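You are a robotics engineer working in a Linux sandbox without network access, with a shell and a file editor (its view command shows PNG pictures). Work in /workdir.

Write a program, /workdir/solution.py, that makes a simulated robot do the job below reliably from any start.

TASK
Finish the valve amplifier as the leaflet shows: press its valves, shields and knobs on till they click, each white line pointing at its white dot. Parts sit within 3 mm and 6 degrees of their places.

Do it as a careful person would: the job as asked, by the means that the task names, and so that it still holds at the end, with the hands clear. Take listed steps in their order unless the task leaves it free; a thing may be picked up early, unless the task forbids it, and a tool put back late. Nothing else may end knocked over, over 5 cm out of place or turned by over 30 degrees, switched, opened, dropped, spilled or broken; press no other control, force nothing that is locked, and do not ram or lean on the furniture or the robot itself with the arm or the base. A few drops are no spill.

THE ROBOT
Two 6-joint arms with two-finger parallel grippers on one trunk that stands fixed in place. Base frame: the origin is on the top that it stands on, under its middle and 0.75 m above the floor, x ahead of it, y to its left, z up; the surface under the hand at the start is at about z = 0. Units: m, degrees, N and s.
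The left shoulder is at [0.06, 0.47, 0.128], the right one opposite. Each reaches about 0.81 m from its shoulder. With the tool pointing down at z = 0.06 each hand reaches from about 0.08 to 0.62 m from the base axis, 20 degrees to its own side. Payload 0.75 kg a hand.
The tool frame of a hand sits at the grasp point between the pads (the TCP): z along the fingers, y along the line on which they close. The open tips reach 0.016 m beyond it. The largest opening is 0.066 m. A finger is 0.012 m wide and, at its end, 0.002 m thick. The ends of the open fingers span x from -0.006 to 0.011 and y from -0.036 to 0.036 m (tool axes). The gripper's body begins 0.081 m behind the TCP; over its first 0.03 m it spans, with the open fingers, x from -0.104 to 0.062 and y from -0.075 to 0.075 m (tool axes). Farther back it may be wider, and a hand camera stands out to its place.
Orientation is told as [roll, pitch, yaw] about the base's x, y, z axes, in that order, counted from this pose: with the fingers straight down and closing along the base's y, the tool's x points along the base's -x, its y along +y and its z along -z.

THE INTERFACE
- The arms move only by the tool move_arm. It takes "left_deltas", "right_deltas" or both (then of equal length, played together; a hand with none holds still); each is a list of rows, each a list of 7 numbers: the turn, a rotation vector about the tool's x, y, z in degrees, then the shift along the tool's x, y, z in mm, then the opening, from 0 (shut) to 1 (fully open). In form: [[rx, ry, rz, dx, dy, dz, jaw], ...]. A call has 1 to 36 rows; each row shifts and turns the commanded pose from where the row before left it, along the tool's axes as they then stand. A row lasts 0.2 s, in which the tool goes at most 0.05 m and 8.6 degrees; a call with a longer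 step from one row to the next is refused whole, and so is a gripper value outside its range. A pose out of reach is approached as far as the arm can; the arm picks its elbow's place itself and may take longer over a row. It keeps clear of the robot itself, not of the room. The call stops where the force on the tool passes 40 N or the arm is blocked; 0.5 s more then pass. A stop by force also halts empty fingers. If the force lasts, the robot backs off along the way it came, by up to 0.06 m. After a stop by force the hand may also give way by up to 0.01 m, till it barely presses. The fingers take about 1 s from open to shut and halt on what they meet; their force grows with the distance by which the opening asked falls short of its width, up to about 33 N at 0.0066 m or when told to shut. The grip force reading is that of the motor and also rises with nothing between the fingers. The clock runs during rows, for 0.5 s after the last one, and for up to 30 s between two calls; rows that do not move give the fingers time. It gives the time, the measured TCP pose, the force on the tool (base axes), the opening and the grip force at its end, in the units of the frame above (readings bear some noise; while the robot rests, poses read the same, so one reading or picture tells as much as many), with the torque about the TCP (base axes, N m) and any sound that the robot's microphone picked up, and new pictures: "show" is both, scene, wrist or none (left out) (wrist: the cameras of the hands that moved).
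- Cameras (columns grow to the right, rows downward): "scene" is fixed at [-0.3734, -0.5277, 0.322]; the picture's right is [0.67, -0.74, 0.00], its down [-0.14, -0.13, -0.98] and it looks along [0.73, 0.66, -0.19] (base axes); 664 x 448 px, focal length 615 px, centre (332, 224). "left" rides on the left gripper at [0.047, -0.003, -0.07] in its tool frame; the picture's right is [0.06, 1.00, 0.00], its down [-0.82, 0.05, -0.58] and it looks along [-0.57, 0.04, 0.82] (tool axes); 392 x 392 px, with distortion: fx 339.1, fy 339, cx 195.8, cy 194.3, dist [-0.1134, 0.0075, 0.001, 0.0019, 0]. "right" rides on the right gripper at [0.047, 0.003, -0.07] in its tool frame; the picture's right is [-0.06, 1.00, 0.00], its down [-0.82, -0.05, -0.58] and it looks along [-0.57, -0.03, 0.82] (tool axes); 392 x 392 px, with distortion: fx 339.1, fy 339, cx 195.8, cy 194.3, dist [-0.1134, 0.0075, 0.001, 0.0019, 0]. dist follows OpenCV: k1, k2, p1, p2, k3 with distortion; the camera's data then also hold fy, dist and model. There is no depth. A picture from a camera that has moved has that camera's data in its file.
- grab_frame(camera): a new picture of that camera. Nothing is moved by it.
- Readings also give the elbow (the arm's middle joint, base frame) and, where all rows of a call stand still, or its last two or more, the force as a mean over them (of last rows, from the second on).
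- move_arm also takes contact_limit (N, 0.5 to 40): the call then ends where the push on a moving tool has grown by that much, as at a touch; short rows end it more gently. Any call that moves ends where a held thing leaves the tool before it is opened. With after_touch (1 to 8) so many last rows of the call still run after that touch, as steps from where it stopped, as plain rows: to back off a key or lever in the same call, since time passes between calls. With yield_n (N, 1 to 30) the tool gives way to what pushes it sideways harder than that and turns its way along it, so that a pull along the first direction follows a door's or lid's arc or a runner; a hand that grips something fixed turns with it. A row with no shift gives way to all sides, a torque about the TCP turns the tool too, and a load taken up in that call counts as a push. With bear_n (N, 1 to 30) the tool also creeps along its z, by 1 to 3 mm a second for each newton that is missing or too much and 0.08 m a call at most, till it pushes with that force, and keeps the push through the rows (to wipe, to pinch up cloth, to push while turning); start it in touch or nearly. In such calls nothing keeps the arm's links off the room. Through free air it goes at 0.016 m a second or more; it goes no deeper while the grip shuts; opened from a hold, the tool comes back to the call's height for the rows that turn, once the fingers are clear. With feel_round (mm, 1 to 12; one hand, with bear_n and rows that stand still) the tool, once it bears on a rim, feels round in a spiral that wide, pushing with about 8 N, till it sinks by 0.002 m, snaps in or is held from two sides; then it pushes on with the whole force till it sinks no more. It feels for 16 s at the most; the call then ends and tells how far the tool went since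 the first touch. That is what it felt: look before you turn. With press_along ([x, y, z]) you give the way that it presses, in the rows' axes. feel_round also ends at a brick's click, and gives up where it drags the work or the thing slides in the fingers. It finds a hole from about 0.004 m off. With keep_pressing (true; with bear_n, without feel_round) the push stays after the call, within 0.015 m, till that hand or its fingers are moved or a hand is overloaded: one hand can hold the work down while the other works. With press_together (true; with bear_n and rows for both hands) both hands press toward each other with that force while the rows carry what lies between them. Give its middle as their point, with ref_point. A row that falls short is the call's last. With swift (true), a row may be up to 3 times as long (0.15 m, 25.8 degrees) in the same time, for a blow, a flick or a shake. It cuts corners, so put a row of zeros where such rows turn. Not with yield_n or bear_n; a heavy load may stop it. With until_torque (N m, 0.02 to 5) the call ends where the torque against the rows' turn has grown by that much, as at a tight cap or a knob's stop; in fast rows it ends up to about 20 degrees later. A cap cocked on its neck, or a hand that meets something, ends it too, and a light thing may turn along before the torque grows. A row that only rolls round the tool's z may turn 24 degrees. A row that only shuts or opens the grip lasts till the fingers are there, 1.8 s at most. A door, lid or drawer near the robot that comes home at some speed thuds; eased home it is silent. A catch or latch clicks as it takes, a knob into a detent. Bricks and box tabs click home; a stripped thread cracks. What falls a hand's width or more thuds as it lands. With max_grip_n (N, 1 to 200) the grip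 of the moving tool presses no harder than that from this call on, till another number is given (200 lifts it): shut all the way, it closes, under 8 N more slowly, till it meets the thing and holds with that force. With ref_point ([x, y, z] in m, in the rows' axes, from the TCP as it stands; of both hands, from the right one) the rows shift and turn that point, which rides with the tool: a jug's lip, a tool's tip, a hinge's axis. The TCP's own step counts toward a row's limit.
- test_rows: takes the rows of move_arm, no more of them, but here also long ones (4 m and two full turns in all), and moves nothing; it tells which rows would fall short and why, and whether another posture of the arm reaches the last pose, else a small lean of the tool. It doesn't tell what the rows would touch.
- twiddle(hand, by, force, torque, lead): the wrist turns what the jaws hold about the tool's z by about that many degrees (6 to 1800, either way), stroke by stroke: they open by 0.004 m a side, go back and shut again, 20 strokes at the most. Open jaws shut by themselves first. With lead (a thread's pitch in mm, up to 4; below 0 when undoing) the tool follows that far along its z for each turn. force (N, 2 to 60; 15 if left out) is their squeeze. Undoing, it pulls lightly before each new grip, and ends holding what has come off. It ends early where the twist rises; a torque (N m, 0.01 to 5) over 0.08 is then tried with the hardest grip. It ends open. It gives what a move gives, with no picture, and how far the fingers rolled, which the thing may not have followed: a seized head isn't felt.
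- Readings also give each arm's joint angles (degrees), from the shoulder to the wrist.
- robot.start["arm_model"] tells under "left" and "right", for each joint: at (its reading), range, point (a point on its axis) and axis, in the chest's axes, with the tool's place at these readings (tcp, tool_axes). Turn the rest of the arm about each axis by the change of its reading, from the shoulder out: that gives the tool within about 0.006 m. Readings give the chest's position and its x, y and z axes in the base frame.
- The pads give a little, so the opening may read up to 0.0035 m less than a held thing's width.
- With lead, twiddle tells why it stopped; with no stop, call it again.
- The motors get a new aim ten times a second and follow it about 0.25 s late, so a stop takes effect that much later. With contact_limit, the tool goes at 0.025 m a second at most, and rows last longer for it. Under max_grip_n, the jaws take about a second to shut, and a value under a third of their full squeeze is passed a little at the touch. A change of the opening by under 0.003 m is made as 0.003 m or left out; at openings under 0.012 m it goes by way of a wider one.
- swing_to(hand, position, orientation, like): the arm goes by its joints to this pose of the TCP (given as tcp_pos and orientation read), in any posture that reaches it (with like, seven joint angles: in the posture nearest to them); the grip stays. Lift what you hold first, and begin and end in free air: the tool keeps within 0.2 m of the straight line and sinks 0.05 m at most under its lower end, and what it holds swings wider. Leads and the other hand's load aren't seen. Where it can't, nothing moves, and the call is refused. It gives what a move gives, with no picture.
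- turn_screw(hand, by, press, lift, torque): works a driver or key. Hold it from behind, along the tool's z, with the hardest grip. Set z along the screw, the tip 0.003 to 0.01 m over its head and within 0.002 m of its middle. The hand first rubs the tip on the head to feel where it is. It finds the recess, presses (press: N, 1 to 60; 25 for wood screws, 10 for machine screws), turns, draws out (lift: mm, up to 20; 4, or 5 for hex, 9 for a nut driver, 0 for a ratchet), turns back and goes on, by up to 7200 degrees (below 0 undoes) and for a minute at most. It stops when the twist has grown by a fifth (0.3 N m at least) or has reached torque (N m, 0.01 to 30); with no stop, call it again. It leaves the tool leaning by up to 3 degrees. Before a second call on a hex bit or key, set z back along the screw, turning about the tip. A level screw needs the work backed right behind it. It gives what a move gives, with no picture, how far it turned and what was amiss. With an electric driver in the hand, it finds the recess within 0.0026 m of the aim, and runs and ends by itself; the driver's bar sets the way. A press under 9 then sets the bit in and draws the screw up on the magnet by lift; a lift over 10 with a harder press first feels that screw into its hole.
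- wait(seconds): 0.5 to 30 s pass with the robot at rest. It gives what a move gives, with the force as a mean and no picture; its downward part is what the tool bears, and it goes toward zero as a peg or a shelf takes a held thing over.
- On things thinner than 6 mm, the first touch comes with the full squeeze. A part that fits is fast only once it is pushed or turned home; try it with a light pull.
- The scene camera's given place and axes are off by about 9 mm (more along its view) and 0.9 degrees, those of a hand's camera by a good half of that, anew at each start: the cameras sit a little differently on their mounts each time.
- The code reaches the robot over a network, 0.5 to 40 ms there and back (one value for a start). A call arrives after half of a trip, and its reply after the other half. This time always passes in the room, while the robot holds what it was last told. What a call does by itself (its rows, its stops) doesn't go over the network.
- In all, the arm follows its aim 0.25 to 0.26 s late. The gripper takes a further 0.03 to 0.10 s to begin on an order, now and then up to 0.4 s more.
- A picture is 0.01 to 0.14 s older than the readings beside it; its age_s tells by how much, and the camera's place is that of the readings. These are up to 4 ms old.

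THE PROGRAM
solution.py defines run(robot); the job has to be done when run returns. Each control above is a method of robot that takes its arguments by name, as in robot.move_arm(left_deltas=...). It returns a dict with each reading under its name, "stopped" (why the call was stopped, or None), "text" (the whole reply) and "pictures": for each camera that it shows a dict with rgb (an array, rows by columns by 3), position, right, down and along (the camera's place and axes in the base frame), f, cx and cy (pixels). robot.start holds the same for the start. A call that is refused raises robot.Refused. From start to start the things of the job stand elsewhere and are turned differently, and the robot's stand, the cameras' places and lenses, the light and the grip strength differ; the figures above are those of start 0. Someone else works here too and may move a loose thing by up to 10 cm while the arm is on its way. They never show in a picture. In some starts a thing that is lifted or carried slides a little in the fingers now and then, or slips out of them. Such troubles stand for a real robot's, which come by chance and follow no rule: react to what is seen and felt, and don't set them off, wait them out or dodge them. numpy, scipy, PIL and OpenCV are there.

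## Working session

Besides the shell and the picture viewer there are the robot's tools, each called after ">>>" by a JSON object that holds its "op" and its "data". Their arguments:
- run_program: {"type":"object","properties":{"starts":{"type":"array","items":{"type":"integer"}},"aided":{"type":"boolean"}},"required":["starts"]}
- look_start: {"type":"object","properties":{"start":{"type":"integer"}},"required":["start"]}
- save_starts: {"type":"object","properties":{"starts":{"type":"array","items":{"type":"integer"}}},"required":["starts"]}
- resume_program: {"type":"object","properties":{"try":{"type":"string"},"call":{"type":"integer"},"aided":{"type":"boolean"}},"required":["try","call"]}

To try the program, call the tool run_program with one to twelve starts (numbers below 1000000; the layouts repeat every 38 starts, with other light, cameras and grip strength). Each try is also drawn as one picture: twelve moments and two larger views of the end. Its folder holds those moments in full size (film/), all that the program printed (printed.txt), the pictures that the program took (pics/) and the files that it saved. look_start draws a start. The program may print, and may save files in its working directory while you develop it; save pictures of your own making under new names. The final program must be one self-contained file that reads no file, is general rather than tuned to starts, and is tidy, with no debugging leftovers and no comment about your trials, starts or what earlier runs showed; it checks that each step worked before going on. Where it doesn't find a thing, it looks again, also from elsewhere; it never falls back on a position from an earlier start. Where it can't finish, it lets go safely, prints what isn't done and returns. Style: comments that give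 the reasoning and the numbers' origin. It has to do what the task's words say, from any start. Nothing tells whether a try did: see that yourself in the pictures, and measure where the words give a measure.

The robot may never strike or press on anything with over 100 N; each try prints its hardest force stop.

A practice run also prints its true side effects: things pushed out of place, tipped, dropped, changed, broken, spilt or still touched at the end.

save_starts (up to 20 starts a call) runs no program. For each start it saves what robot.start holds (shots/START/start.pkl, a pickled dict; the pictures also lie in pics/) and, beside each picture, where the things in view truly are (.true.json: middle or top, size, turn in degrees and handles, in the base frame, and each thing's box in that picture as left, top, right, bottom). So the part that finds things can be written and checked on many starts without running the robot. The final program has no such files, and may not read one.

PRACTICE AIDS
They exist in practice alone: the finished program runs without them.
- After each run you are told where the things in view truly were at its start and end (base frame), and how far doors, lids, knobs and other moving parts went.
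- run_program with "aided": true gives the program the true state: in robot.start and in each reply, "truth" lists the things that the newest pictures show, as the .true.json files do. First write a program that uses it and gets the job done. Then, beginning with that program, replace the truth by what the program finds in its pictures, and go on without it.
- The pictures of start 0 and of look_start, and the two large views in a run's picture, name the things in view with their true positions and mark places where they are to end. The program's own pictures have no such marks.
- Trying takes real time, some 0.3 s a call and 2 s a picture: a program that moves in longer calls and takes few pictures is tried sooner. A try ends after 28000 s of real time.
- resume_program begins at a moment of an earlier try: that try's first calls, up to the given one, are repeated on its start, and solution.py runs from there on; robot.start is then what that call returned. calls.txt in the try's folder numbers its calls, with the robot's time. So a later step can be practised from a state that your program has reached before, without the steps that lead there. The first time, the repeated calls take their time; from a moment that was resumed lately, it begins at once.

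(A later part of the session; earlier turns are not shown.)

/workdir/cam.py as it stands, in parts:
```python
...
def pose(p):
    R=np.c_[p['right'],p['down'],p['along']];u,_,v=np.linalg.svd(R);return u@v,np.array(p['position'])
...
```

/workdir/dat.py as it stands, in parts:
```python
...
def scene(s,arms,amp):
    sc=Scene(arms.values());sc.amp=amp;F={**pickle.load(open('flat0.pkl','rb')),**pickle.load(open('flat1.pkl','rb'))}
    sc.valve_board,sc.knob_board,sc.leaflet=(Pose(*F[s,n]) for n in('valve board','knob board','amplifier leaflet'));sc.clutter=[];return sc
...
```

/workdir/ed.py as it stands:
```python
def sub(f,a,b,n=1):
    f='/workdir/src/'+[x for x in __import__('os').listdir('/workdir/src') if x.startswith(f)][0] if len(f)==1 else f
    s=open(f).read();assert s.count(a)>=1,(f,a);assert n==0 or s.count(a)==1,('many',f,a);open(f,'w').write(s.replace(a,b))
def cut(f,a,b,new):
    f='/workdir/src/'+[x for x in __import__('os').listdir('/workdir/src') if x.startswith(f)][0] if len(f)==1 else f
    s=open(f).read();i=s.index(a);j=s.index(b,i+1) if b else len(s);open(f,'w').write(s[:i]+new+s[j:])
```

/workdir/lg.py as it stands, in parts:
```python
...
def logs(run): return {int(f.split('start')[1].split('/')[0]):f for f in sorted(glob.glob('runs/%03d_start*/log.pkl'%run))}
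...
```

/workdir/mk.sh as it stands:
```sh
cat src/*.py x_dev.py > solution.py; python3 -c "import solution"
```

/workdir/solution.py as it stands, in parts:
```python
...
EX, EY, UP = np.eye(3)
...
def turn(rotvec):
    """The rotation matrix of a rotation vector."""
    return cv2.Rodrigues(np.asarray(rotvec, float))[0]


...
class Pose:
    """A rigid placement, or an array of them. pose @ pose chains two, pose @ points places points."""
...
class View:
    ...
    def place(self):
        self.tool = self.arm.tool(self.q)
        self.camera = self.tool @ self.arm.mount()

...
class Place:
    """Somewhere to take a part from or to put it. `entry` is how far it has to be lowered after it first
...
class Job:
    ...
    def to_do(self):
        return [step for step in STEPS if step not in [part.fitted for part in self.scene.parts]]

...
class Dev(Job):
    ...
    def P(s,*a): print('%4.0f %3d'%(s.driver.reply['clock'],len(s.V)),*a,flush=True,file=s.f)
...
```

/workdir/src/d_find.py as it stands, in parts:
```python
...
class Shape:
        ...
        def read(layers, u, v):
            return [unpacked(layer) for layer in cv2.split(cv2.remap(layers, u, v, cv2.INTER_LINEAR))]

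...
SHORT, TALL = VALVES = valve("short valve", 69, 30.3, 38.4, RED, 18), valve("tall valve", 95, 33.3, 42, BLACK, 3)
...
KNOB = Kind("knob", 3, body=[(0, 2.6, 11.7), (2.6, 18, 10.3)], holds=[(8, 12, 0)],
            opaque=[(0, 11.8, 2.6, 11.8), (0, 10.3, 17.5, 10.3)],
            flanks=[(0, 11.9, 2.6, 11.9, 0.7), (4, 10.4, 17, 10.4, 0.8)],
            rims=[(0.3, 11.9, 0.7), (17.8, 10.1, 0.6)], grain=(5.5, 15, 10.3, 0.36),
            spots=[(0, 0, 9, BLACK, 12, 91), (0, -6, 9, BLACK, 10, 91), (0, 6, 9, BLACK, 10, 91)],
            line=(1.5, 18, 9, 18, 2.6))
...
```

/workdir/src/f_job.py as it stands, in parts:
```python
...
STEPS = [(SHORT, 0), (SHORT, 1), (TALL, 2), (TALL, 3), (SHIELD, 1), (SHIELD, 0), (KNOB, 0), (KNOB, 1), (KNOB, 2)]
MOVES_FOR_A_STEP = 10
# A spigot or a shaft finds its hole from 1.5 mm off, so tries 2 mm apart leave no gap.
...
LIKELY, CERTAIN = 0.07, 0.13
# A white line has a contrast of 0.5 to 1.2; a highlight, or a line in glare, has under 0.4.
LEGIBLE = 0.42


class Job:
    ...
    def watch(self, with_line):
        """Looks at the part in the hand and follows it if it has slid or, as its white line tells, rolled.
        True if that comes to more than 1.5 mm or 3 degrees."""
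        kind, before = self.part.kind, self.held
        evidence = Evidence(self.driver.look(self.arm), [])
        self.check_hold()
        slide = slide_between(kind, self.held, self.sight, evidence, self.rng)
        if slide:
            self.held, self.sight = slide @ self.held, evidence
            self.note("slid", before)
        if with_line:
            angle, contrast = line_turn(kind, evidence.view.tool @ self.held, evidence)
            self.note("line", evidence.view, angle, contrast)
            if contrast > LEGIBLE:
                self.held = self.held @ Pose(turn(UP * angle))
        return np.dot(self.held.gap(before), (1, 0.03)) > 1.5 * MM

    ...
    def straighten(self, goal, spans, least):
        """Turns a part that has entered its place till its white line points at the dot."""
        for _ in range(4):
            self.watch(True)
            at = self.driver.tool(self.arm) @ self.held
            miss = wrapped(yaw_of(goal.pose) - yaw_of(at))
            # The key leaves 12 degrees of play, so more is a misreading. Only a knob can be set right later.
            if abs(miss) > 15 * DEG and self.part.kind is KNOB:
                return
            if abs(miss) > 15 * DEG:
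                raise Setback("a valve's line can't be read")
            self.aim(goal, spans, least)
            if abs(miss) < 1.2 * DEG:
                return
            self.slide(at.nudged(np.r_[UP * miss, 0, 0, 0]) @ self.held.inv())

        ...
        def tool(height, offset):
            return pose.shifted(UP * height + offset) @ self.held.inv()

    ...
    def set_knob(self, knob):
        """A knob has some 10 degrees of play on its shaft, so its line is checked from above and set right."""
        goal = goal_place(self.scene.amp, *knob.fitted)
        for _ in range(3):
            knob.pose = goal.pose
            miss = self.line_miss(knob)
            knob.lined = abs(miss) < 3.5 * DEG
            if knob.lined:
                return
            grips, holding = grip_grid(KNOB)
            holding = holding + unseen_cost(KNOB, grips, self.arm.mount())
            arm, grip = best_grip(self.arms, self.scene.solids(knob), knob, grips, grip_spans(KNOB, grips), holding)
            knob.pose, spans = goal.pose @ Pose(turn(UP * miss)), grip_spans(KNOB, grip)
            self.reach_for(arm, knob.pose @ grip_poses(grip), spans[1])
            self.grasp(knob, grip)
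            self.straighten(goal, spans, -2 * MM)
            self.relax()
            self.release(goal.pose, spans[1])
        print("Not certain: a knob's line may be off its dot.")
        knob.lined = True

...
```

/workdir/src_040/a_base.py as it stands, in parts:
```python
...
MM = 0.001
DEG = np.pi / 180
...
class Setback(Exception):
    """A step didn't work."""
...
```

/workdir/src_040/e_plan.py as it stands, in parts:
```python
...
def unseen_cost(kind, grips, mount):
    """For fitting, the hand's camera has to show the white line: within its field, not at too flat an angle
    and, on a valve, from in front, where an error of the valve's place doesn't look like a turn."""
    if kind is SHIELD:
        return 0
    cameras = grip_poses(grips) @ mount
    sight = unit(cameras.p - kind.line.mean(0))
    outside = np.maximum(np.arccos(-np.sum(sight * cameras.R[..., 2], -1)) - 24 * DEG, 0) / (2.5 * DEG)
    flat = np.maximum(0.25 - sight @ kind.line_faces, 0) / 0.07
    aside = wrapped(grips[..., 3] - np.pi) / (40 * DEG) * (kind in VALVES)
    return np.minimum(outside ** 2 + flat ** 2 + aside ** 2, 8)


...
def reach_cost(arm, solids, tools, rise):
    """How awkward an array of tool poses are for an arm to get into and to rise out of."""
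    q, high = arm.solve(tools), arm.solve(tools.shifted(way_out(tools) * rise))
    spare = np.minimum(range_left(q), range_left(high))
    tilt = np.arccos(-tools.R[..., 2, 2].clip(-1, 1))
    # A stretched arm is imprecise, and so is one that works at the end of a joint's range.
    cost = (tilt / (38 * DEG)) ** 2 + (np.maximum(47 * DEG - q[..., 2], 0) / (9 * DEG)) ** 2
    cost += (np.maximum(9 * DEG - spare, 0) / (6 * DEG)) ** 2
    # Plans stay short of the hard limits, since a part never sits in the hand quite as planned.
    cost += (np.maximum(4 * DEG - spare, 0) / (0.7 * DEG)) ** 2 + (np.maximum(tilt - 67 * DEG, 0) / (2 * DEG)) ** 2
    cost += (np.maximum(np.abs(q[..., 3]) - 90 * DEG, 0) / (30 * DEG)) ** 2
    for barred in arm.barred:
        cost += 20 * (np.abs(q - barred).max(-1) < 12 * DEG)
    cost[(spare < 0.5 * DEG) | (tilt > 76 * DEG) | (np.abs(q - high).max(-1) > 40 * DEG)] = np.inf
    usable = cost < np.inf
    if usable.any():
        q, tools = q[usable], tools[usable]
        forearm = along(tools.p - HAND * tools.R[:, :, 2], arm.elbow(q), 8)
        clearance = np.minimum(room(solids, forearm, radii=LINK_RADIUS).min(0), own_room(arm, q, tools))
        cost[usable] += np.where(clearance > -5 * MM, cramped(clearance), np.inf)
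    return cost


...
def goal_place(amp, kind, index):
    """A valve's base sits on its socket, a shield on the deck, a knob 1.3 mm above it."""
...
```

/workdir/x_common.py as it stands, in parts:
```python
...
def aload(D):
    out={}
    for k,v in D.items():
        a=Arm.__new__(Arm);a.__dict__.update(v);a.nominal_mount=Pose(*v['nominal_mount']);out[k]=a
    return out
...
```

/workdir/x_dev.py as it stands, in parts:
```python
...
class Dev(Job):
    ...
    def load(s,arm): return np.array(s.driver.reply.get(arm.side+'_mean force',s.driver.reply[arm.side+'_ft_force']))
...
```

```bash
cd /workdir && cat > t76.py <<'E'
import sys
exec(open('lg.py').read())
np.set_printoptions(precision=1,suppress=True,linewidth=200)
for run,s,t in ((42,116,3434),(42,116,3587),(42,128,1669),(42,128,1741)):
    f=logs(run)[s];D=pickle.load(open(f,'rb'));arms=aload(D['arms']);print(s,t)
    for m in D['M']:
        if t-9<m['t1']<t+.6:
            a=arms[m['side']];g=a.tool(m['path'][-1]);h=a.tool(m['q1'])
            print('  %.0f'%m['t1'],m['who2'],'aim',g.p/MM,'off',(h.p-g.p)/MM,'F',m['F'],'q',(m['q1']/DEG).round(),'dq',(m['q1']-m['path'][-1])/DEG)
E
python3 t76.py; sed -n '/1432/,/1790/p' runs/042_start128/log.txt | cut -c1-200 | tail -22
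```

```text
116 3434
  3426 sink aim [ 315.9 -146.    77.5] off [-0.2  0.3 -7.4] F [  5.6 -10.1  -0.7] q [ 63.  54.  37.  14.  63. -29.] dq [ 0.   0.4  0.5 -0.1 -0.5  0.1]
  3427 sink aim [ 316.  -146.2   71.5] off [ 0.3  1.1 -6.5] F [  8.3 -16.    1.4] q [ 63.  54.  38.  14.  62. -29.] dq [-0.   0.2  0.8 -0.1 -0.6 -0.1]
  3428 sink aim [ 315.7 -146.8   64.5] off [-0.7  0.5 -1.9] F [-4.1  9.1 -2.4] q [ 64.  54.  39.  15.  62. -30.] dq [ 0.  -0.   0.3 -0.  -0.1 -0.1]
  3430 sink aim [ 316.3 -146.5   57.5] off [-0.5  0.2 -0.6] F [ 1.8 -3.  -0.2] q [ 63.  54.  40.  15.  60. -30.] dq [ 0.  -0.3  0.7  0.1 -0.5  0.1]
  3431 sink aim [ 316.4 -146.3   50.2] off [-1.   2.1 -2.4] F [-2.4  4.5 -2. ] q [ 63.  54.  41.  15.  59. -30.] dq [ 0.  -0.4  1.  -0.1 -0.3  0.1]
  3432 sink aim [ 316.7 -147.5   43.5] off [0.2 0.3 4. ] F [-1.8  3.7  0.8] q [ 63.  55.  41.  15.  59. -30.] dq [ 0.  -0.6  0.4 -0.1 -0.1  0.3]
  3434 sink aim [ 316.7 -147.5   40.5] off [ 1.3 -1.1  5.8] F [ 1.5 -3.1 -0.3] q [ 63.  55.  41.  15.  58. -30.] dq [ 0.  -0.5  0.1 -0.2 -0.4  0.3]
116 3587
  3579 approach aim [ 283.5 -179.3   59.7] off [-0.8 -3.5  3.7] F [ 4.  -9.   1.7] q [ 69.  55.  39.  11.  53. -18.] dq [ 0.1  0.9 -2.3  0.   1.2  0.1]
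  3582 descend aim [ 283.5 -179.3   63.2] off [-0.7  0.7 -8. ] F [-0.4 -1.1 -2.8] q [ 68.  55.  41.  11.  53. -18.] dq [ 0.   0.6  0.2  0.  -0.2  0. ]
  3583 descend aim [ 283.5 -179.3   63.2] off [-0.  -0.6 -2.5] F [ 2.8 -6.2 -1. ] q [ 68.  55.  40.  11.  53. -18.] dq [-0.1  0.6 -0.7  0.3  0.4 -0.2]
  3585 sink aim [ 283.5 -179.3   56.2] off [ 1.  -0.5 -1.5] F [  6.4 -14.4   0.1] q [ 68.  55.  41.  11.  51. -18.] dq [-0.   0.2 -0.1 -0.1 -0.3 -0. ]
  3586 sink aim [ 282.8 -179.    50.2] off [ 1.5 -1.5  2.3] F [ 1.7 -4.1 -1.2] q [ 68.  55.  42.  11.  51. -18.] dq [-0.1  0.3 -0.8 -0.1  0.2  0.1]
  3587 sink aim [ 282.8 -179.    47.2] off [ 0.  -1.5  5.1] F [-0.4  0.9  1.4] q [ 69.  55.  42.  11.  51. -18.] dq [ 0.1  0.  -1.  -0.2  0.7  0.4]
128 1669
  1661 descend aim [ 304.  -165.1   60.6] off [ 2.3  1.2 -0.8] F [-1.5  3.2 -1. ] q [ 66.  54.  42.  10.  52. -21.] dq [-0.2  0.2 -0.3 -0.   0.4 -0.1]
  1663 descend aim [ 304.  -165.1   60.6] off [ 1.1  0.7 -4.4] F [  6.1 -13.4   0.6] q [ 66.  54.  43.  10.  52. -21.] dq [-0.1  0.3  0.3  0.  -0.4  0.1]
  1664 sink aim [ 304.  -165.1   53.6] off [0.7 0.6 0.6] F [-3.8  7.9 -1.3] q [ 66.  54.  43.  10.  51. -21.] dq [-0.1 -0.  -0.1  0.1  0.2 -0.2]
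  1665 sink aim [ 303.5 -165.5   46.2] off [1.5 0.4 0.2] F [ 0.   3.3 -0.4] q [ 67.  54.  44.  10.  50. -21.] dq [-0.1  0.  -0.  -0.1 -0.   0.1]
  1667 sink aim [ 302.8 -165.5   41.8] off [-0.6  0.1  0.1] F [ 0.5 -1.  -1.5] q [ 67.  54.  45.  10.  49. -22.] dq [ 0.  -0.1  0.3  0.1 -0.1 -0.1]
  1668 sink aim [ 304.1 -165.3   37.4] off [-1.9 -0.9  5. ] F [-4.6 11.9  0.1] q [ 67.  54.  45.  10.  49. -22.] dq [ 0.2 -0.4 -0.  -0.1  0.2 -0. ]
  1669 sink aim [ 304.1 -165.3   34.4] off [-1.5 -2.1  9.4] F [-6.4 13.7 -0.2] q [ 67.  54.  45.  11.  49. -22.] dq [ 0.1 -0.6 -0.5  0.1  0.4 -0.2]
128 1741
  1733 approach aim [ 303.4 -165.8   60.4] off [-1.8 -2.9  2.3] F [ 3.2 -9.   1.5] q [68. 55. 39.  3. 54. -8.] dq [ 0.3  0.5 -1.3 -0.3  0.5  0.5]
  1736 descend aim [ 303.4 -165.8   65.2] off [-2.  -0.  -8.1] F [ 0.6 -4.2 -2. ] q [68. 55. 40.  3. 54. -9.] dq [ 0.2  0.6  0.2 -0.1 -0.3  0.1]
  1737 descend aim [ 303.4 -165.8   65.2] off [-0.3  0.1 -5.1] F [  7.2 -15.5  -1. ] q [68. 55. 40.  3. 54. -9.] dq [-0.   0.4  0.1  0.2 -0.2 -0.2]
  1738 sink aim [ 303.4 -165.8   58.2] off [-0.4  1.2 -5.1] F [ 3.3 -5.9 -2.6] q [68. 54. 41.  3. 53. -9.] dq [-0.   0.1  0.7  0.  -0.4 -0.1]
  1740 sink aim [ 303.7 -166.6   52.2] off [ 0.1 -0.1  3. ] F [ 3.1 -7.6  0.7] q [68. 55. 41.  3. 52. -9.] dq [-0.  -0.4  0.4  0.1 -0.3 -0.2]
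  1741 sink aim [ 303.7 -166.6   49.2] off [ 0.2 -0.1  6.4] F [-4.9 11.3 -0.5] q [68. 55. 41.  3. 53. -9.] dq [-0.  -0.5 -0.1  0.1  0.3 -0.3]
1970 236 knob miss -0.2 -0.4/1.11 -1.0/0.88 0.2/1.13 e-0.0,0.0,0.0 t0/0 y0.0
2003 240 examine knob [ 255. -108.   17.] n 4 q0.31 f146 l0.78 e0.8,-0.3,-0.2 t0/0 y-0.2 
2003 240 plan knob right c3.0 r2.8 h11 b10 p3 roll168 g3.1 > GOAL [243.  50.  61.] cpu 243
2032 242    pre0.25 [closed w20.5 e0.8,-0.7,-0.2 t0/0 y-0.2]
2059 245    [L0.4 c1.23 e-0.3,0.2,0.4 t0/0 y-1.1] 8:8.1 2:3.3 [L0.2 c1.24 e-0.1,-0.4,0.4 t0/0 y0.1] F14:9 <snap> F18:18 d[ 0.1  0.1 -3. ] [pressed w20.5 e0.0,-0.3,0.4 t0/0 y0.1]
2059 246   put e-0.0,0.0,0.0 t0/0 y0.0 CLICKED
2065 247 amp [0.09 0.04]
2074 250 knob miss 0.6 0.1/1.20 0.4/0.91 1.1/1.20 e-0.0,0.0,0.0 t0/0 y0.0
2110 254 examine knob [299. -87.  13.] n 4 q0.27 f82  e0.2,-0.2,-0.2 t26/26 
2110 254 plan knob right c5.8 r3.8 h12 b10 p38 roll272 g6.8 > UP [ 228. -279.    9.] cpu 254
2151 256    pre0.35 [closed w20.4 e0.9,-0.2,-0.1 t26/27]
2177 258    [hover e1.1,0.0,0.2 t1/1] [down w20.4 e1.9,-0.7,-0.1 t0/1 y57.0]
2177 259   put e1.8,-0.3,0.0 t0/0 
2186 260 amp [0.14 0.07]
2205 264 examine knob [ 228. -279.    8.] n 4 q0.28 f101 l0.71 e1.9,-0.6,-0.5 t0/0 y-0.2 
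2205 264 plan knob right c1.0 r4.7 h12 b9 p-0 roll211 g4.9 > GOAL [243. -12.  61.] cpu 258
2232 266    pre0.27 [closed w20.4 e2.2,-0.1,-0.5 t0/0 y-0.2]
2260 269    [L0.7 c1.09 e0.9,-0.7,-0.1 t0/0 y-0.1] 8:9.2 2:3.2 [L0.1 c1.11 e0.5,0.0,0.2 t0/0 y-0.1] F14:15 <snap> F18:18 d[-0.3 -0.4 -2.8] [pressed w20.4 e0.2,-0.3,0.4 t0/0 y-0.0]
2261 270   put e-0.0,0.0,0.0 t0/0 y0.0 CLICKED
2269 271 amp [0.07 0.06]
2280 274 knob miss -0.0 0.0/1.22 0.1/0.94 -0.1/1.16 e-0.0,0.0,0.0 t0/0 y0.0
2286 274 END 0 sync [0.38 0.72 1.  ] [2.4 0.8 1. ]
```

```bash
cd /workdir && cat > t77.py <<'E'
exec(open('lg.py').read())
R=[]
for run in (37,38,42):
  for s,f in logs(run).items():
    D=pickle.load(open(f,'rb'));arms=aload(D['arms'])
    for m in D['M']:
        if m['who2']=='sink' and not m['held']:
            a=arms[m['side']];g=a.tool(m['path'][-1]);h=a.tool(m['q1']);R.append((*(m['q1'][1:3]/DEG),np.linalg.norm((g.p-a.shoulder)[:2]),*((h.p-g.p)/MM)))
R=np.array(R)
for col,edges in ((0,(-30,0,15,25,35,40,45,50,55,70)),(1,(20,40,45,50,55,60,70,90,150)),(2,(0,.35,.45,.5,.55,.6,.64,.68,.8))):
  for lo,hi in zip(edges,edges[1:]):
    m=(R[:,col]>=lo)&(R[:,col]<hi)
    if m.any(): print(col,lo,hi,m.sum(),'sd',R[m,3:].std(0).round(1),'mean z %.1f >3: %.2f'%(R[m,5].mean(),(R[m,5]>3).mean()))
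E
python3 t77.py
```

```text
0 -30 0 971 sd [0.7 0.7 0.7] mean z -0.6 >3: 0.00
0 0 15 1150 sd [0.7 0.7 0.8] mean z -0.4 >3: 0.00
0 15 25 611 sd [0.7 0.8 0.8] mean z -0.2 >3: 0.00
0 25 35 267 sd [0.7 0.7 1. ] mean z -0.1 >3: 0.01
0 35 40 120 sd [0.7 0.8 1. ] mean z -0.0 >3: 0.01
0 40 45 97 sd [0.7 0.7 1.1] mean z -0.1 >3: 0.00
0 45 50 120 sd [0.7 0.7 1.8] mean z -0.3 >3: 0.03
0 50 55 234 sd [0.8 0.8 3.3] mean z 0.6 >3: 0.21
0 55 70 77 sd [0.8 0.9 2.5] mean z 2.4 >3: 0.48
1 20 40 73 sd [0.6 0.8 3.9] mean z -1.2 >3: 0.21
1 40 45 178 sd [0.8 0.8 2.8] mean z 1.7 >3: 0.30
1 45 50 79 sd [0.7 0.8 2.2] mean z 1.2 >3: 0.22
1 50 55 46 sd [0.8 0.8 1.6] mean z 0.1 >3: 0.04
1 55 60 16 sd [0.7 0.9 2.2] mean z 0.8 >3: 0.12
1 60 70 102 sd [0.6 0.6 0.9] mean z -0.2 >3: 0.00
1 70 90 338 sd [0.7 0.7 1. ] mean z -0.1 >3: 0.00
1 90 150 2731 sd [0.7 0.8 0.8] mean z -0.4 >3: 0.00
2 0 0.35 1623 sd [0.7 0.7 0.7] mean z -0.6 >3: 0.00
2 0.35 0.45 1327 sd [0.7 0.8 0.8] mean z -0.2 >3: 0.00
2 0.45 0.5 270 sd [0.6 0.7 1. ] mean z -0.1 >3: 0.00
2 0.5 0.55 85 sd [0.8 0.7 1.2] mean z 0.4 >3: 0.02
2 0.55 0.6 39 sd [0.7 0.6 1.3] mean z 0.6 >3: 0.05
2 0.6 0.64 59 sd [0.6 0.8 1.8] mean z 0.8 >3: 0.07
2 0.64 0.68 158 sd [0.9 0.8 3.8] mean z 0.6 >3: 0.30
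2 0.68 0.8 88 sd [0.7 0.9 2.7] mean z 2.5 >3: 0.42
```

```bash
cd /workdir && python3 - <<'E'
import sys; sys.path.insert(0,'/workdir')
from ed import *
sub('f','MOVES_FOR_A_STEP = 10','MOVES_FOR_A_STEP = 14')
sub('f','''# A white line has a contrast of 0.5 to 1.2; a highlight, or a line in glare, has under 0.4.
LEGIBLE = 0.42
''','''# A valve's white line has a contrast of 0.5 to 1.2; a highlight, or a line in glare, has under 0.4.
# A knob's line is short, so its direction is uncertain unless it shows better than that.
LEGIBLE = {SHORT: 0.42, TALL: 0.42, KNOB: 0.7}
''')
sub('f','if contrast > LEGIBLE:','if contrast > LEGIBLE[kind]:')
sub('f','''            # The key leaves 12 degrees of play, so more is a misreading. Only a knob can be set right later.
            if abs(miss) > 15 * DEG and self.part.kind is KNOB:
                return
            if abs(miss) > 15 * DEG:
                raise Setback("a valve's line can't be read")
''','''            # The key leaves a valve 12 degrees of play and a knob under 25, so more is a misreading.
            # Only a knob can be set right later.
            if self.part.kind is KNOB and abs(miss) > 28 * DEG:
                return
            if self.part.kind is not KNOB and abs(miss) > 15 * DEG:
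                raise Setback("a valve's line can't be read")
''')
sub('f','''        """A knob has some 10 degrees of play on its shaft, so its line is checked from above and set right."""
        goal = goal_place(self.scene.amp, *knob.fitted)
        for _ in range(3):''','''        """A knob keeps its play on the shaft after the click, so its line is checked from above and set right."""
        goal = goal_place(self.scene.amp, *knob.fitted)
        for _ in range(5):''')
sub('e','''    flat = np.maximum(0.25 - sight @ kind.line_faces, 0) / 0.07
''','''    facing = sight @ kind.line_faces
    flat = np.maximum(0.7 - facing, 0) / 0.2 if kind is KNOB else np.maximum(0.25 - facing, 0) / 0.07
''')
sub('e','''    # A stretched arm is imprecise, and so is one that works at the end of a joint's range.
    cost = (tilt / (38 * DEG)) ** 2 + (np.maximum(47 * DEG - q[..., 2], 0) / (9 * DEG)) ** 2''','''    # With the elbow bent by under 50 degrees, the hand's height scatters by 3 mm in place of 1.
    # An arm that works at the end of a joint's range is imprecise too.
    cost = (tilt / (38 * DEG)) ** 2 + (np.maximum(55 * DEG - q[..., 2], 0) / (9 * DEG)) ** 2''')
E
sh mk.sh; grep -n "" runs/042_start116/calls.txt | awk -F: 'NR%1==0' | grep -n "37[01][0-9]" | head -5; sed -n 1,3p runs/042_start116/calls.txt | cut -c1-200
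```

```text
1685:1685:1685 3700.8 s move_arm
1686:1686:1686 3702.1 s move_arm
1687:1687:1687 3703.4 s move_arm
1688:1688:1688 3704.2 s move_arm
1689:1689:1689 3705.3 s move_arm
1 0.7 s swing_to
2 1.5 s swing_to
3 4.8 s move_arm
```

```bash
cd /workdir && sh mk.sh && cat >> solution.py <<'E'
_put=Dev.put
def put(s,place,*a):
    if place.final and s.part.kind is KNOB:
        d=[17,-18,10][len(s.to_do())%3];p=Place(place.pose@Pose(turn(UP*d*DEG)),place.entry,True);p.onward=place.onward;place=p;s.P('INJECT',d);a=(a[0],-4*MM)
    _put(s,place,*a)
Dev.put=put
_st=Dev.straighten
def st(s,*a):
    fitted=s.part.fitted
    if fitted: s.acc=[x for x in s.acc if 'closed' in x][-1:]
    try: _st(s,*a)
    finally:
        if fitted: s.P('   SET',s.arm.side,' '.join(s.acc))
Dev.straighten=st
E
python3 -c "import solution"
```

```text
(no output)
```

>>> {"op": "run_program", "data": {"starts": [192,170,117,118,119,121], "aided": true}}

```text
start 192: the program ran to its end; ended at 3530 s after 1865 calls; force stops 0; side effects: none; picture: runs/043_start192/film.png
truly, at the start (base frame, m): valve amplifier middle [0.313, 0.021, 0.051], turned -180.0 degrees; short valve middle [0.242, 0.382, 0.015], turned 179.0 degrees; short valve middle [0.255, 0.185, 0.02], turned -49.0 degrees; tall valve middle [0.471, 0.342, 0.015], turned 5.0 degrees; tall valve middle [0.366, 0.129, 0.015], turned 90.0 degrees; valve shield middle [0.345, -0.128, 0.046], turned -90.0 degrees; valve shield middle [0.323, -0.192, 0.027], turned 87.0 degrees; pointer knob middle [0.198, -0.164, 0.011], turned -90.0 degrees; pointer knob middle [0.283, -0.146, 0.017], turned 170.0 degrees; pointer knob middle [0.262, -0.198, 0.017], turned 89.0 degrees; knob board middle [0.295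, -0.162, 0.004], turned -90.0 degrees; valve board middle [0.295, 0.265, 0.012], turned -90.0 degrees; red plug middle [0.262, -0.291, 0.007], turned 90.0 degrees; red patch lead middle [0.391, -0.312, 0.003]; amplifier leaflet middle [0.578, 0.03, 0.133], turned -84.0 degrees; green plug middle [0.262, -0.374, 0.007], turned 90.0 degrees
truly, at the end (base frame, m): valve amplifier middle [0.313, 0.021, 0.051], turned -180.0 degrees; short valve middle [0.338, 0.024, 0.086], turned -179.0 degrees; tall valve middle [0.287, 0.023, 0.099], turned -179.0 degrees; tall valve middle [0.238, 0.023, 0.099], turned -176.0 degrees; valve shield middle [0.338, 0.024, 0.088], turned 106.0 degrees; valve shield middle [0.388, 0.024, 0.088], turned -61.0 degrees; pointer knob middle [0.41, -0.153, 0.009], turned -171.0 degrees; pointer knob middle [0.313, 0.081, 0.061], turned -179.0 degrees; synthesizer tune knob middle [0.358, -0.496, 0.064], turned to 135.0 degrees (shut 0.0, open 270.0); synthesizer speed knob middle [0.358, -0.552, 0.064], turned to 135.0 degrees (shut 0.0, open 270.0); synthesizer decay knob middle [0.358, -0.608, 0.064], turned to 135.0 degrees (shut 0.0, open 270.0); patch synthesizer middle [0.302, -0.58, 0.029], turned -90.0 degrees; orange t-shirt middle [0.385, 0.519, 0.034], its own corners (two of the hem, then the upper outer ends) [[0.464, 0.523, 0.001], [0.394, 0.511, 0.001], [0.331, 0.614, 0.001], [0.438, 0.457, 0.001]], the middle of its top edge [0.304, 0.531, 0.01], 17% lying open; green plug middle [0.262, -0.416, 0.007], turned 90.0 degrees; green plug middle [0.262, -0.374, 0.007], turned 90.0 degrees; synthesizer level knob middle [0.358, -0.664, 0.064], turned to 135.0 degrees (shut 0.0, open 270.0)
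truly, parts that move: synthesizer tune knob turns from 0 (shut) to 270 (open) degrees: 135 at the start, 135 to 135 on the way, 135 at the end; synthesizer speed knob turns from 0 (shut) to 270 (open) degrees: 135 at the start, 135 to 135 on the way, 135 at the end; synthesizer decay knob turns from 0 (shut) to 270 (open) degrees: 135 at the start, 135 to 135 on the way, 135 at the end; window handle turns from 0 (shut) to 90 (open) degrees: 0 at the start, 0 to 0 on the way, 0 at the end; synthesizer level knob turns from 0 (shut) to 270 (open) degrees: 135 at the start, 135 to 135 on the way, 135 at the end
Setback: a knob has slid so that it can't be brought to its place.
Setback: a knob has slid so that it can't be brought to its place.
Setback: a knob has slid so that it can't be brought to its place.
Setback: a knob has slid so that it can't be brought to its place.
Setback: a knob has slid so that it can't be brought to its place.
Setback: a knob has slid so that it can't be brought to its place.
Setback: a knob has slid so that it can't be brought to its place.
Setback: a knob has slid so that it can't be brought to its place.
Not done: the knob in place 3, counted from the GAIN side.
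END fitted 8 cpu 360 MB 429

start 170: the program ran to its end; ended at 2472 s after 1211 calls; force stops 0; side effects: none; picture: runs/043_start170/film.png
truly, at the start (base frame, m): valve amplifier middle [0.355, 0.032, 0.051], turned -89.0 degrees; short valve middle [0.239, 0.384, 0.015], turned 9.0 degrees; short valve middle [0.198, 0.152, 0.015], turned 80.0 degrees; tall valve middle [0.366, 0.373, 0.015], turned 177.0 degrees; tall valve middle [0.307, 0.173, 0.042], turned -64.0 degrees; valve shield middle [0.34, -0.143, 0.046], turned -97.0 degrees; valve shield middle [0.348, -0.212, 0.026], turned -166.0 degrees; pointer knob middle [0.237, -0.124, 0.017], turned -97.0 degrees; pointer knob middle [0.284, -0.13, 0.017], turned 86.0 degrees; pointer knob middle [0.207, -0.225, 0.017], turned -24.0 degrees; valve board middle [0.295, 0.265, 0.012], turned -90.0 degrees; knob board middle [0.287, -0.171, 0.004], turned -97.0 degrees; amplifier leaflet middle [0.584, 0.083, 0.133], turned -85.0 degrees; red plug middle [0.262, -0.291, 0.007], turned 90.0 degrees; red plug middle [0.262, -0.333, 0.007], turned 90.0 degrees; red patch lead middle [0.392, -0.312, 0.003]
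truly, at the end (base frame, m): valve amplifier middle [0.354, 0.032, 0.051], turned -89.0 degrees; short valve middle [0.352, 0.057, 0.086], turned -88.0 degrees; short valve middle [0.351, 0.107, 0.086], turned -88.0 degrees; tall valve middle [0.354, -0.043, 0.099], turned -88.0 degrees; tall valve middle [0.353, 0.006, 0.099], turned -88.0 degrees; valve shield middle [0.352, 0.057, 0.088], turned 176.0 degrees; valve shield middle [0.351, 0.107, 0.088], turned -134.0 degrees; pointer knob middle [0.296, -0.032, 0.061], turned -89.0 degrees; pointer knob middle [0.294, 0.03, 0.061], turned -89.0 degrees; pointer knob middle [0.293, 0.092, 0.061], turned -89.0 degrees; synthesizer tune knob middle [0.358, -0.496, 0.064], turned to 135.0 degrees (shut 0.0, open 270.0); synthesizer speed knob middle [0.358, -0.552, 0.064], turned to 135.0 degrees (shut 0.0, open 270.0); synthesizer decay knob middle [0.358, -0.608, 0.064], turned to 135.0 degrees (shut 0.0, open 270.0); patch synthesizer middle [0.302, -0.58, 0.029], turned -90.0 degrees; orange t-shirt middle [0.384, 0.519, 0.034], its own corners (two of the hem, then the upper outer ends) [[0.464, 0.523, 0.001], [0.393, 0.511, 0.001], [0.331, 0.614, 0.001], [0.438, 0.458, 0.001]], the middle of its top edge [0.304, 0.531, 0.01], 17% lying open; green plug middle [0.262, -0.416, 0.007], turned 90.0 degrees
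truly, parts that move: synthesizer tune knob turns from 0 (shut) to 270 (open) degrees: 135 at the start, 135 to 135 on the way, 135 at the end; synthesizer speed knob turns from 0 (shut) to 270 (open) degrees: 135 at the start, 135 to 135 on the way, 135 at the end; synthesizer decay knob turns from 0 (shut) to 270 (open) degrees: 135 at the start, 135 to 135 on the way, 135 at the end
END fitted 9 cpu 318 MB 425

start 117: the program ran to its end; ended at 2275 s after 1185 calls; force stops 0; side effects: none; picture: runs/043_start117/film.png
truly, at the start (base frame, m): valve amplifier middle [0.345, 0.069, 0.051], turned -87.0 degrees; short valve middle [0.26, 0.296, 0.045], turned -90.0 degrees; short valve middle [0.26, 0.234, 0.045], turned -90.0 degrees; tall valve middle [0.354, 0.359, 0.015], turned 82.0 degrees; tall valve middle [0.33, 0.234, 0.058], turned -90.0 degrees; valve shield middle [0.348, -0.112, 0.046], turned -81.0 degrees; valve shield middle [0.321, -0.174, 0.027], turned -58.0 degrees; pointer knob middle [0.244, -0.123, 0.017], turned -81.0 degrees; pointer knob middle [0.286, -0.069, 0.011], turned -7.0 degrees; pointer knob middle [0.24, -0.202, 0.017], turned -161.0 degrees; valve board middle [0.295, 0.265, 0.012], turned -90.0 degrees; knob board middle [0.304, -0.153, 0.004], turned -81.0 degrees; amplifier leaflet middle [0.584, -0.002, 0.133], turned -97.0 degrees; orange t-shirt middle [0.385, 0.519, 0.034], its own corners (two of the hem, then the upper outer ends) [[0.464, 0.523, 0.001], [0.394, 0.511, 0.001], [0.331, 0.614, 0.001], [0.438, 0.457, 0.001]], the middle of its top edge [0.304, 0.531, 0.01], 17% lying open; red plug middle [0.262, -0.291, 0.007], turned 90.0 degrees; red patch lead middle [0.391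, -0.312, 0.003]
truly, at the end (base frame, m): valve amplifier middle [0.345, 0.069, 0.051], turned -87.0 degrees; short valve middle [0.342, 0.094, 0.086], turned -86.0 degrees; short valve middle [0.339, 0.144, 0.086], turned -86.0 degrees; tall valve middle [0.347, -0.006, 0.099], turned -88.0 degrees; tall valve middle [0.345, 0.043, 0.099], turned -86.0 degrees; valve shield middle [0.342, 0.094, 0.088], turned -77.0 degrees; valve shield middle [0.339, 0.144, 0.088], turned -172.0 degrees; pointer knob middle [0.282, 0.127, 0.061], turned -86.0 degrees; pointer knob middle [0.286, -0.069, 0.011], turned -7.0 degrees; pointer knob middle [0.243, -0.199, 0.017], turned -161.0 degrees; synthesizer tune knob middle [0.358, -0.496, 0.064], turned to 135.0 degrees (shut 0.0, open 270.0); synthesizer speed knob middle [0.358, -0.552, 0.064], turned to 135.0 degrees (shut 0.0, open 270.0); synthesizer decay knob middle [0.358, -0.608, 0.064], turned to 135.0 degrees (shut 0.0, open 270.0); patch synthesizer middle [0.302, -0.58, 0.029], turned -90.0 degrees; orange t-shirt middle [0.385, 0.519, 0.034], its own corners (two of the hem, then the upper outer ends) [[0.464, 0.523, 0.001], [0.394, 0.511, 0.001], [0.331, 0.614, 0.001], [0.438, 0.457, 0.001]], the middle of its top edge [0.304, 0.531, 0.01], 17% lying open; green plug middle [0.262, -0.416, 0.007], turned 90.0 degrees
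truly, parts that move: synthesizer tune knob turns from 0 (shut) to 270 (open) degrees: 135 at the start, 135 to 135 on the way, 135 at the end; synthesizer speed knob turns from 0 (shut) to 270 (open) degrees: 135 at the start, 135 to 135 on the way, 135 at the end; synthesizer decay knob turns from 0 (shut) to 270 (open) degrees: 135 at the start, 135 to 135 on the way, 135 at the end
Setback: a knob has slid so that it can't be brought to its place.
Setback: a knob has slid so that it can't be brought to its place.
Setback: a knob has slid so that it can't be brought to its place.
Setback: a knob has slid so that it can't be brought to its place.
Setback: a knob has slid so that it can't be brought to its place.
Setback: a knob has slid so that it can't be brought to its place.
Setback: a knob has slid so that it can't be brought to its place.
Setback: a knob has slid so that it can't be brought to its place.
Not done: the knob in place 2, counted from the GAIN side.
Not done: the knob in place 3, counted from the GAIN side.
END fitted 7 cpu 213 MB 399

start 118: the program ran to its end; ended at 1598 s after 842 calls; force stops 0; side effects: none; picture: runs/043_start118/film.png
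truly, at the start (base frame, m): valve amplifier middle [0.306, 0.058, 0.051], turned -19.0 degrees; short valve middle [0.26, 0.296, 0.045], turned -90.0 degrees; short valve middle [0.26, 0.234, 0.045], turned -90.0 degrees; tall valve middle [0.33, 0.296, 0.058], turned -90.0 degrees; tall valve middle [0.33, 0.234, 0.058], turned -90.0 degrees; valve shield middle [0.361, -0.161, 0.046], turned -94.0 degrees; valve shield middle [0.356, -0.229, 0.046], turned -94.0 degrees; pointer knob middle [0.237, -0.163, 0.017], turned 163.0 degrees; pointer knob middle [0.297, -0.191, 0.017], turned -94.0 degrees; pointer knob middle [0.205, -0.204, 0.011], turned 89.0 degrees; valve board middle [0.295, 0.265, 0.012], turned -90.0 degrees; knob board middle [0.309, -0.192, 0.004], turned -94.0 degrees; amplifier leaflet middle [0.595, 0.031, 0.133], turned -85.0 degrees; red plug middle [0.262, -0.291, 0.007], turned 90.0 degrees; red patch lead middle [0.391, -0.312, 0.003]; green patch lead middle [0.391, -0.395, 0.003]
truly, at the end (base frame, m): valve amplifier middle [0.306, 0.059, 0.051], turned -19.0 degrees; short valve middle [0.234, 0.082, 0.086], turned -20.0 degrees; short valve middle [0.282, 0.065, 0.086], turned -20.0 degrees; tall valve middle [0.376, 0.032, 0.099], turned -19.0 degrees; tall valve middle [0.33, 0.048, 0.099], turned -19.0 degrees; valve shield middle [0.282, 0.065, 0.088], turned -114.0 degrees; valve shield middle [0.235, 0.081, 0.088], turned -112.0 degrees; pointer knob middle [0.227, 0.022, 0.061], turned -18.0 degrees; pointer knob middle [0.286, 0.002, 0.061], turned -20.0 degrees; pointer knob middle [0.344, -0.019, 0.061], turned -20.0 degrees; synthesizer tune knob middle [0.358, -0.496, 0.064], turned to 135.0 degrees (shut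 0.0, open 270.0); synthesizer speed knob middle [0.358, -0.552, 0.064], turned to 135.0 degrees (shut 0.0, open 270.0); synthesizer decay knob middle [0.358, -0.608, 0.064], turned to 135.0 degrees (shut 0.0, open 270.0); patch synthesizer middle [0.302, -0.58, 0.029], turned -90.0 degrees; orange t-shirt middle [0.385, 0.519, 0.034], its own corners (two of the hem, then the upper outer ends) [[0.464, 0.523, 0.001], [0.394, 0.511, 0.001], [0.331, 0.614, 0.001], [0.438, 0.457, 0.001]], the middle of its top edge [0.304, 0.531, 0.01], 17% lying open; green plug middle [0.262, -0.416, 0.007], turned 90.0 degrees
truly, parts that move: synthesizer tune knob turns from 0 (shut) to 270 (open) degrees: 135 at the start, 135 to 135 on the way, 135 at the end; synthesizer speed knob turns from 0 (shut) to 270 (open) degrees: 135 at the start, 135 to 135 on the way, 135 at the end; synthesizer decay knob turns from 0 (shut) to 270 (open) degrees: 135 at the start, 135 to 135 on the way, 135 at the end
END fitted 9 cpu 141 MB 411

start 119: the program ran to its end; ended at 3065 s after 1533 calls; force stops 0; side effects: none; picture: runs/043_start119/film.png
truly, at the start (base frame, m): valve amplifier middle [0.305, 0.05, 0.051], turned -90.0 degrees; short valve middle [0.164, 0.228, 0.015], turned 87.0 degrees; short valve middle [0.241, 0.178, 0.015], turned -87.0 degrees; tall valve middle [0.392, 0.195, 0.015], turned -61.0 degrees; valve shield middle [0.366, -0.134, 0.026], turned 115.0 degrees; valve shield middle [0.347, -0.24, 0.024], turned -157.0 degrees; pointer knob middle [0.205, -0.102, 0.013], turned -86.0 degrees; pointer knob middle [0.283, -0.074, 0.011], turned -170.0 degrees; pointer knob middle [0.192, -0.219, 0.011], turned 88.0 degrees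; knob board middle [0.295, -0.162, 0.004], turned -90.0 degrees; valve board middle [0.295, 0.265, 0.012], turned -90.0 degrees; amplifier leaflet middle [0.589, 0.115, 0.133], turned -91.0 degrees; red plug middle [0.262, -0.291, 0.007], turned 90.0 degrees; red patch lead middle [0.391, -0.312, 0.003]; red plug middle [0.262, -0.333, 0.007], turned 90.0 degrees; green plug middle [0.262, -0.374, 0.007], turned 90.0 degrees
truly, at the end (base frame, m): valve amplifier middle [0.305, 0.05, 0.051], turned -90.0 degrees; short valve middle [0.303, 0.075, 0.086], turned -89.0 degrees; short valve middle [0.303, 0.125, 0.086], turned -89.0 degrees; tall valve middle [0.303, -0.025, 0.099], turned -89.0 degrees; tall valve middle [0.303, 0.024, 0.099], turned -89.0 degrees; valve shield middle [0.303, 0.125, 0.088], turned -123.0 degrees; valve shield middle [0.303, 0.075, 0.088], turned -105.0 degrees; pointer knob middle [0.245, 0.112, 0.061], turned -90.0 degrees; pointer knob middle [0.245, 0.05, 0.061], turned -90.0 degrees; pointer knob middle [0.245, -0.012, 0.061], turned -90.0 degrees; synthesizer tune knob middle [0.358, -0.496, 0.064], turned to 135.0 degrees (shut 0.0, open 270.0); synthesizer speed knob middle [0.358, -0.552, 0.064], turned to 135.0 degrees (shut 0.0, open 270.0); synthesizer decay knob middle [0.358, -0.608, 0.064], turned to 135.0 degrees (shut 0.0, open 270.0); patch synthesizer middle [0.302, -0.58, 0.029], turned -90.0 degrees; green plug middle [0.262, -0.416, 0.007], turned 90.0 degrees; orange t-shirt middle [0.385, 0.519, 0.034], its own corners (two of the hem, then the upper outer ends) [[0.464, 0.523, 0.001], [0.394, 0.511, 0.001], [0.331, 0.614, 0.001], [0.438, 0.457, 0.001]], the middle of its top edge [0.304, 0.531, 0.01], 17%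 lying open
truly, parts that move: synthesizer tune knob turns from 0 (shut) to 270 (open) degrees: 135 at the start, 135 to 135 on the way, 135 at the end; synthesizer speed knob turns from 0 (shut) to 270 (open) degrees: 135 at the start, 135 to 135 on the way, 135 at the end; synthesizer decay knob turns from 0 (shut) to 270 (open) degrees: 135 at the start, 135 to 135 on the way, 135 at the end; synthesizer level knob turns from 0 (shut) to 270 (open) degrees: 135 at the start, 135 to 135 on the way, 135 at the end
END fitted 9 cpu 365 MB 415

start 121: the program ran to its end; ended at 2619 s after 1319 calls; force stops 0; side effects: none; picture: runs/043_start121/film.png
truly, at the start (base frame, m): valve amplifier middle [0.272, 0.005, 0.051], turned -4.0 degrees; short valve middle [0.288, 0.294, 0.015], turned 72.0 degrees; short valve middle [0.265, 0.114, 0.015], turned -94.0 degrees; tall valve middle [0.33, 0.246, 0.058], turned -90.0 degrees; tall valve middle [0.345, 0.124, 0.015], turned -120.0 degrees; valve shield middle [0.365, -0.115, 0.018], turned 94.0 degrees; valve shield middle [0.388, -0.291, 0.019], turned -92.0 degrees; pointer knob middle [0.212, -0.134, 0.011], turned 9.0 degrees; pointer knob middle [0.279, -0.156, 0.017], turned 11.0 degrees; pointer knob middle [0.219, -0.255, 0.017], turned 105.0 degrees; valve board middle [0.295, 0.215, 0.012], turned -90.0 degrees; amplifier leaflet middle [0.558, 0.12, 0.133], turned -98.0 degrees; knob board middle [0.292, -0.213, 0.004], turned -86.0 degrees; red patch lead middle [0.392, -0.362, 0.003]; green patch lead middle [0.392, -0.444, 0.003]; orange t-shirt middle [0.384, 0.469, 0.034], its own corners (two of the hem, then the upper outer ends) [[0.464, 0.473, 0.001],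 [0.393, 0.461, 0.001], [0.331, 0.564, 0.001], [0.438, 0.408, 0.001]], the middle of its top edge [0.304, 0.481, 0.01], 17% lying open
truly, at the end (base frame, m): valve amplifier middle [0.272, 0.005, 0.051], turned -4.0 degrees; short valve middle [0.197, 0.008, 0.086], turned -5.0 degrees; short valve middle [0.247, 0.005, 0.086], turned -5.0 degrees; tall valve middle [0.298, 0.001, 0.099], turned -4.0 degrees; tall valve middle [0.347, -0.003, 0.099], turned -5.0 degrees; valve shield middle [0.198, 0.008, 0.088], turned 70.0 degrees; valve shield middle [0.247, 0.005, 0.088], turned -147.0 degrees; pointer knob middle [0.33, -0.06, 0.061], turned -5.0 degrees; pointer knob middle [0.206, -0.05, 0.061], turned -6.0 degrees; pointer knob middle [0.268, -0.055, 0.061], turned -4.0 degrees; synthesizer tune knob middle [0.358, -0.546, 0.064], turned to 135.0 degrees (shut 0.0, open 270.0); synthesizer speed knob middle [0.358, -0.602, 0.064], turned to 135.0 degrees (shut 0.0, open 270.0); orange t-shirt middle [0.384, 0.469, 0.034], its own corners (two of the hem, then the upper outer ends) [[0.464, 0.473, 0.001], [0.393, 0.461, 0.001], [0.331, 0.564, 0.001], [0.438, 0.408, 0.001]], the middle of its top edge [0.304, 0.481, 0.01], 17% lying open; green plug middle [0.262, -0.466, 0.007], turned 90.0 degrees; green plug middle [0.262, -0.424, 0.007], turned 90.0 degrees; red plug middle [0.262, -0.383, 0.007], turned 90.0 degrees
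truly, parts that move: synthesizer tune knob turns from 0 (shut) to 270 (open) degrees: 135 at the start, 135 to 135 on the way, 135 at the end; synthesizer speed knob turns from 0 (shut) to 270 (open) degrees: 135 at the start, 135 to 135 on the way, 135 at the end
END fitted 9 cpu 354 MB 395
```

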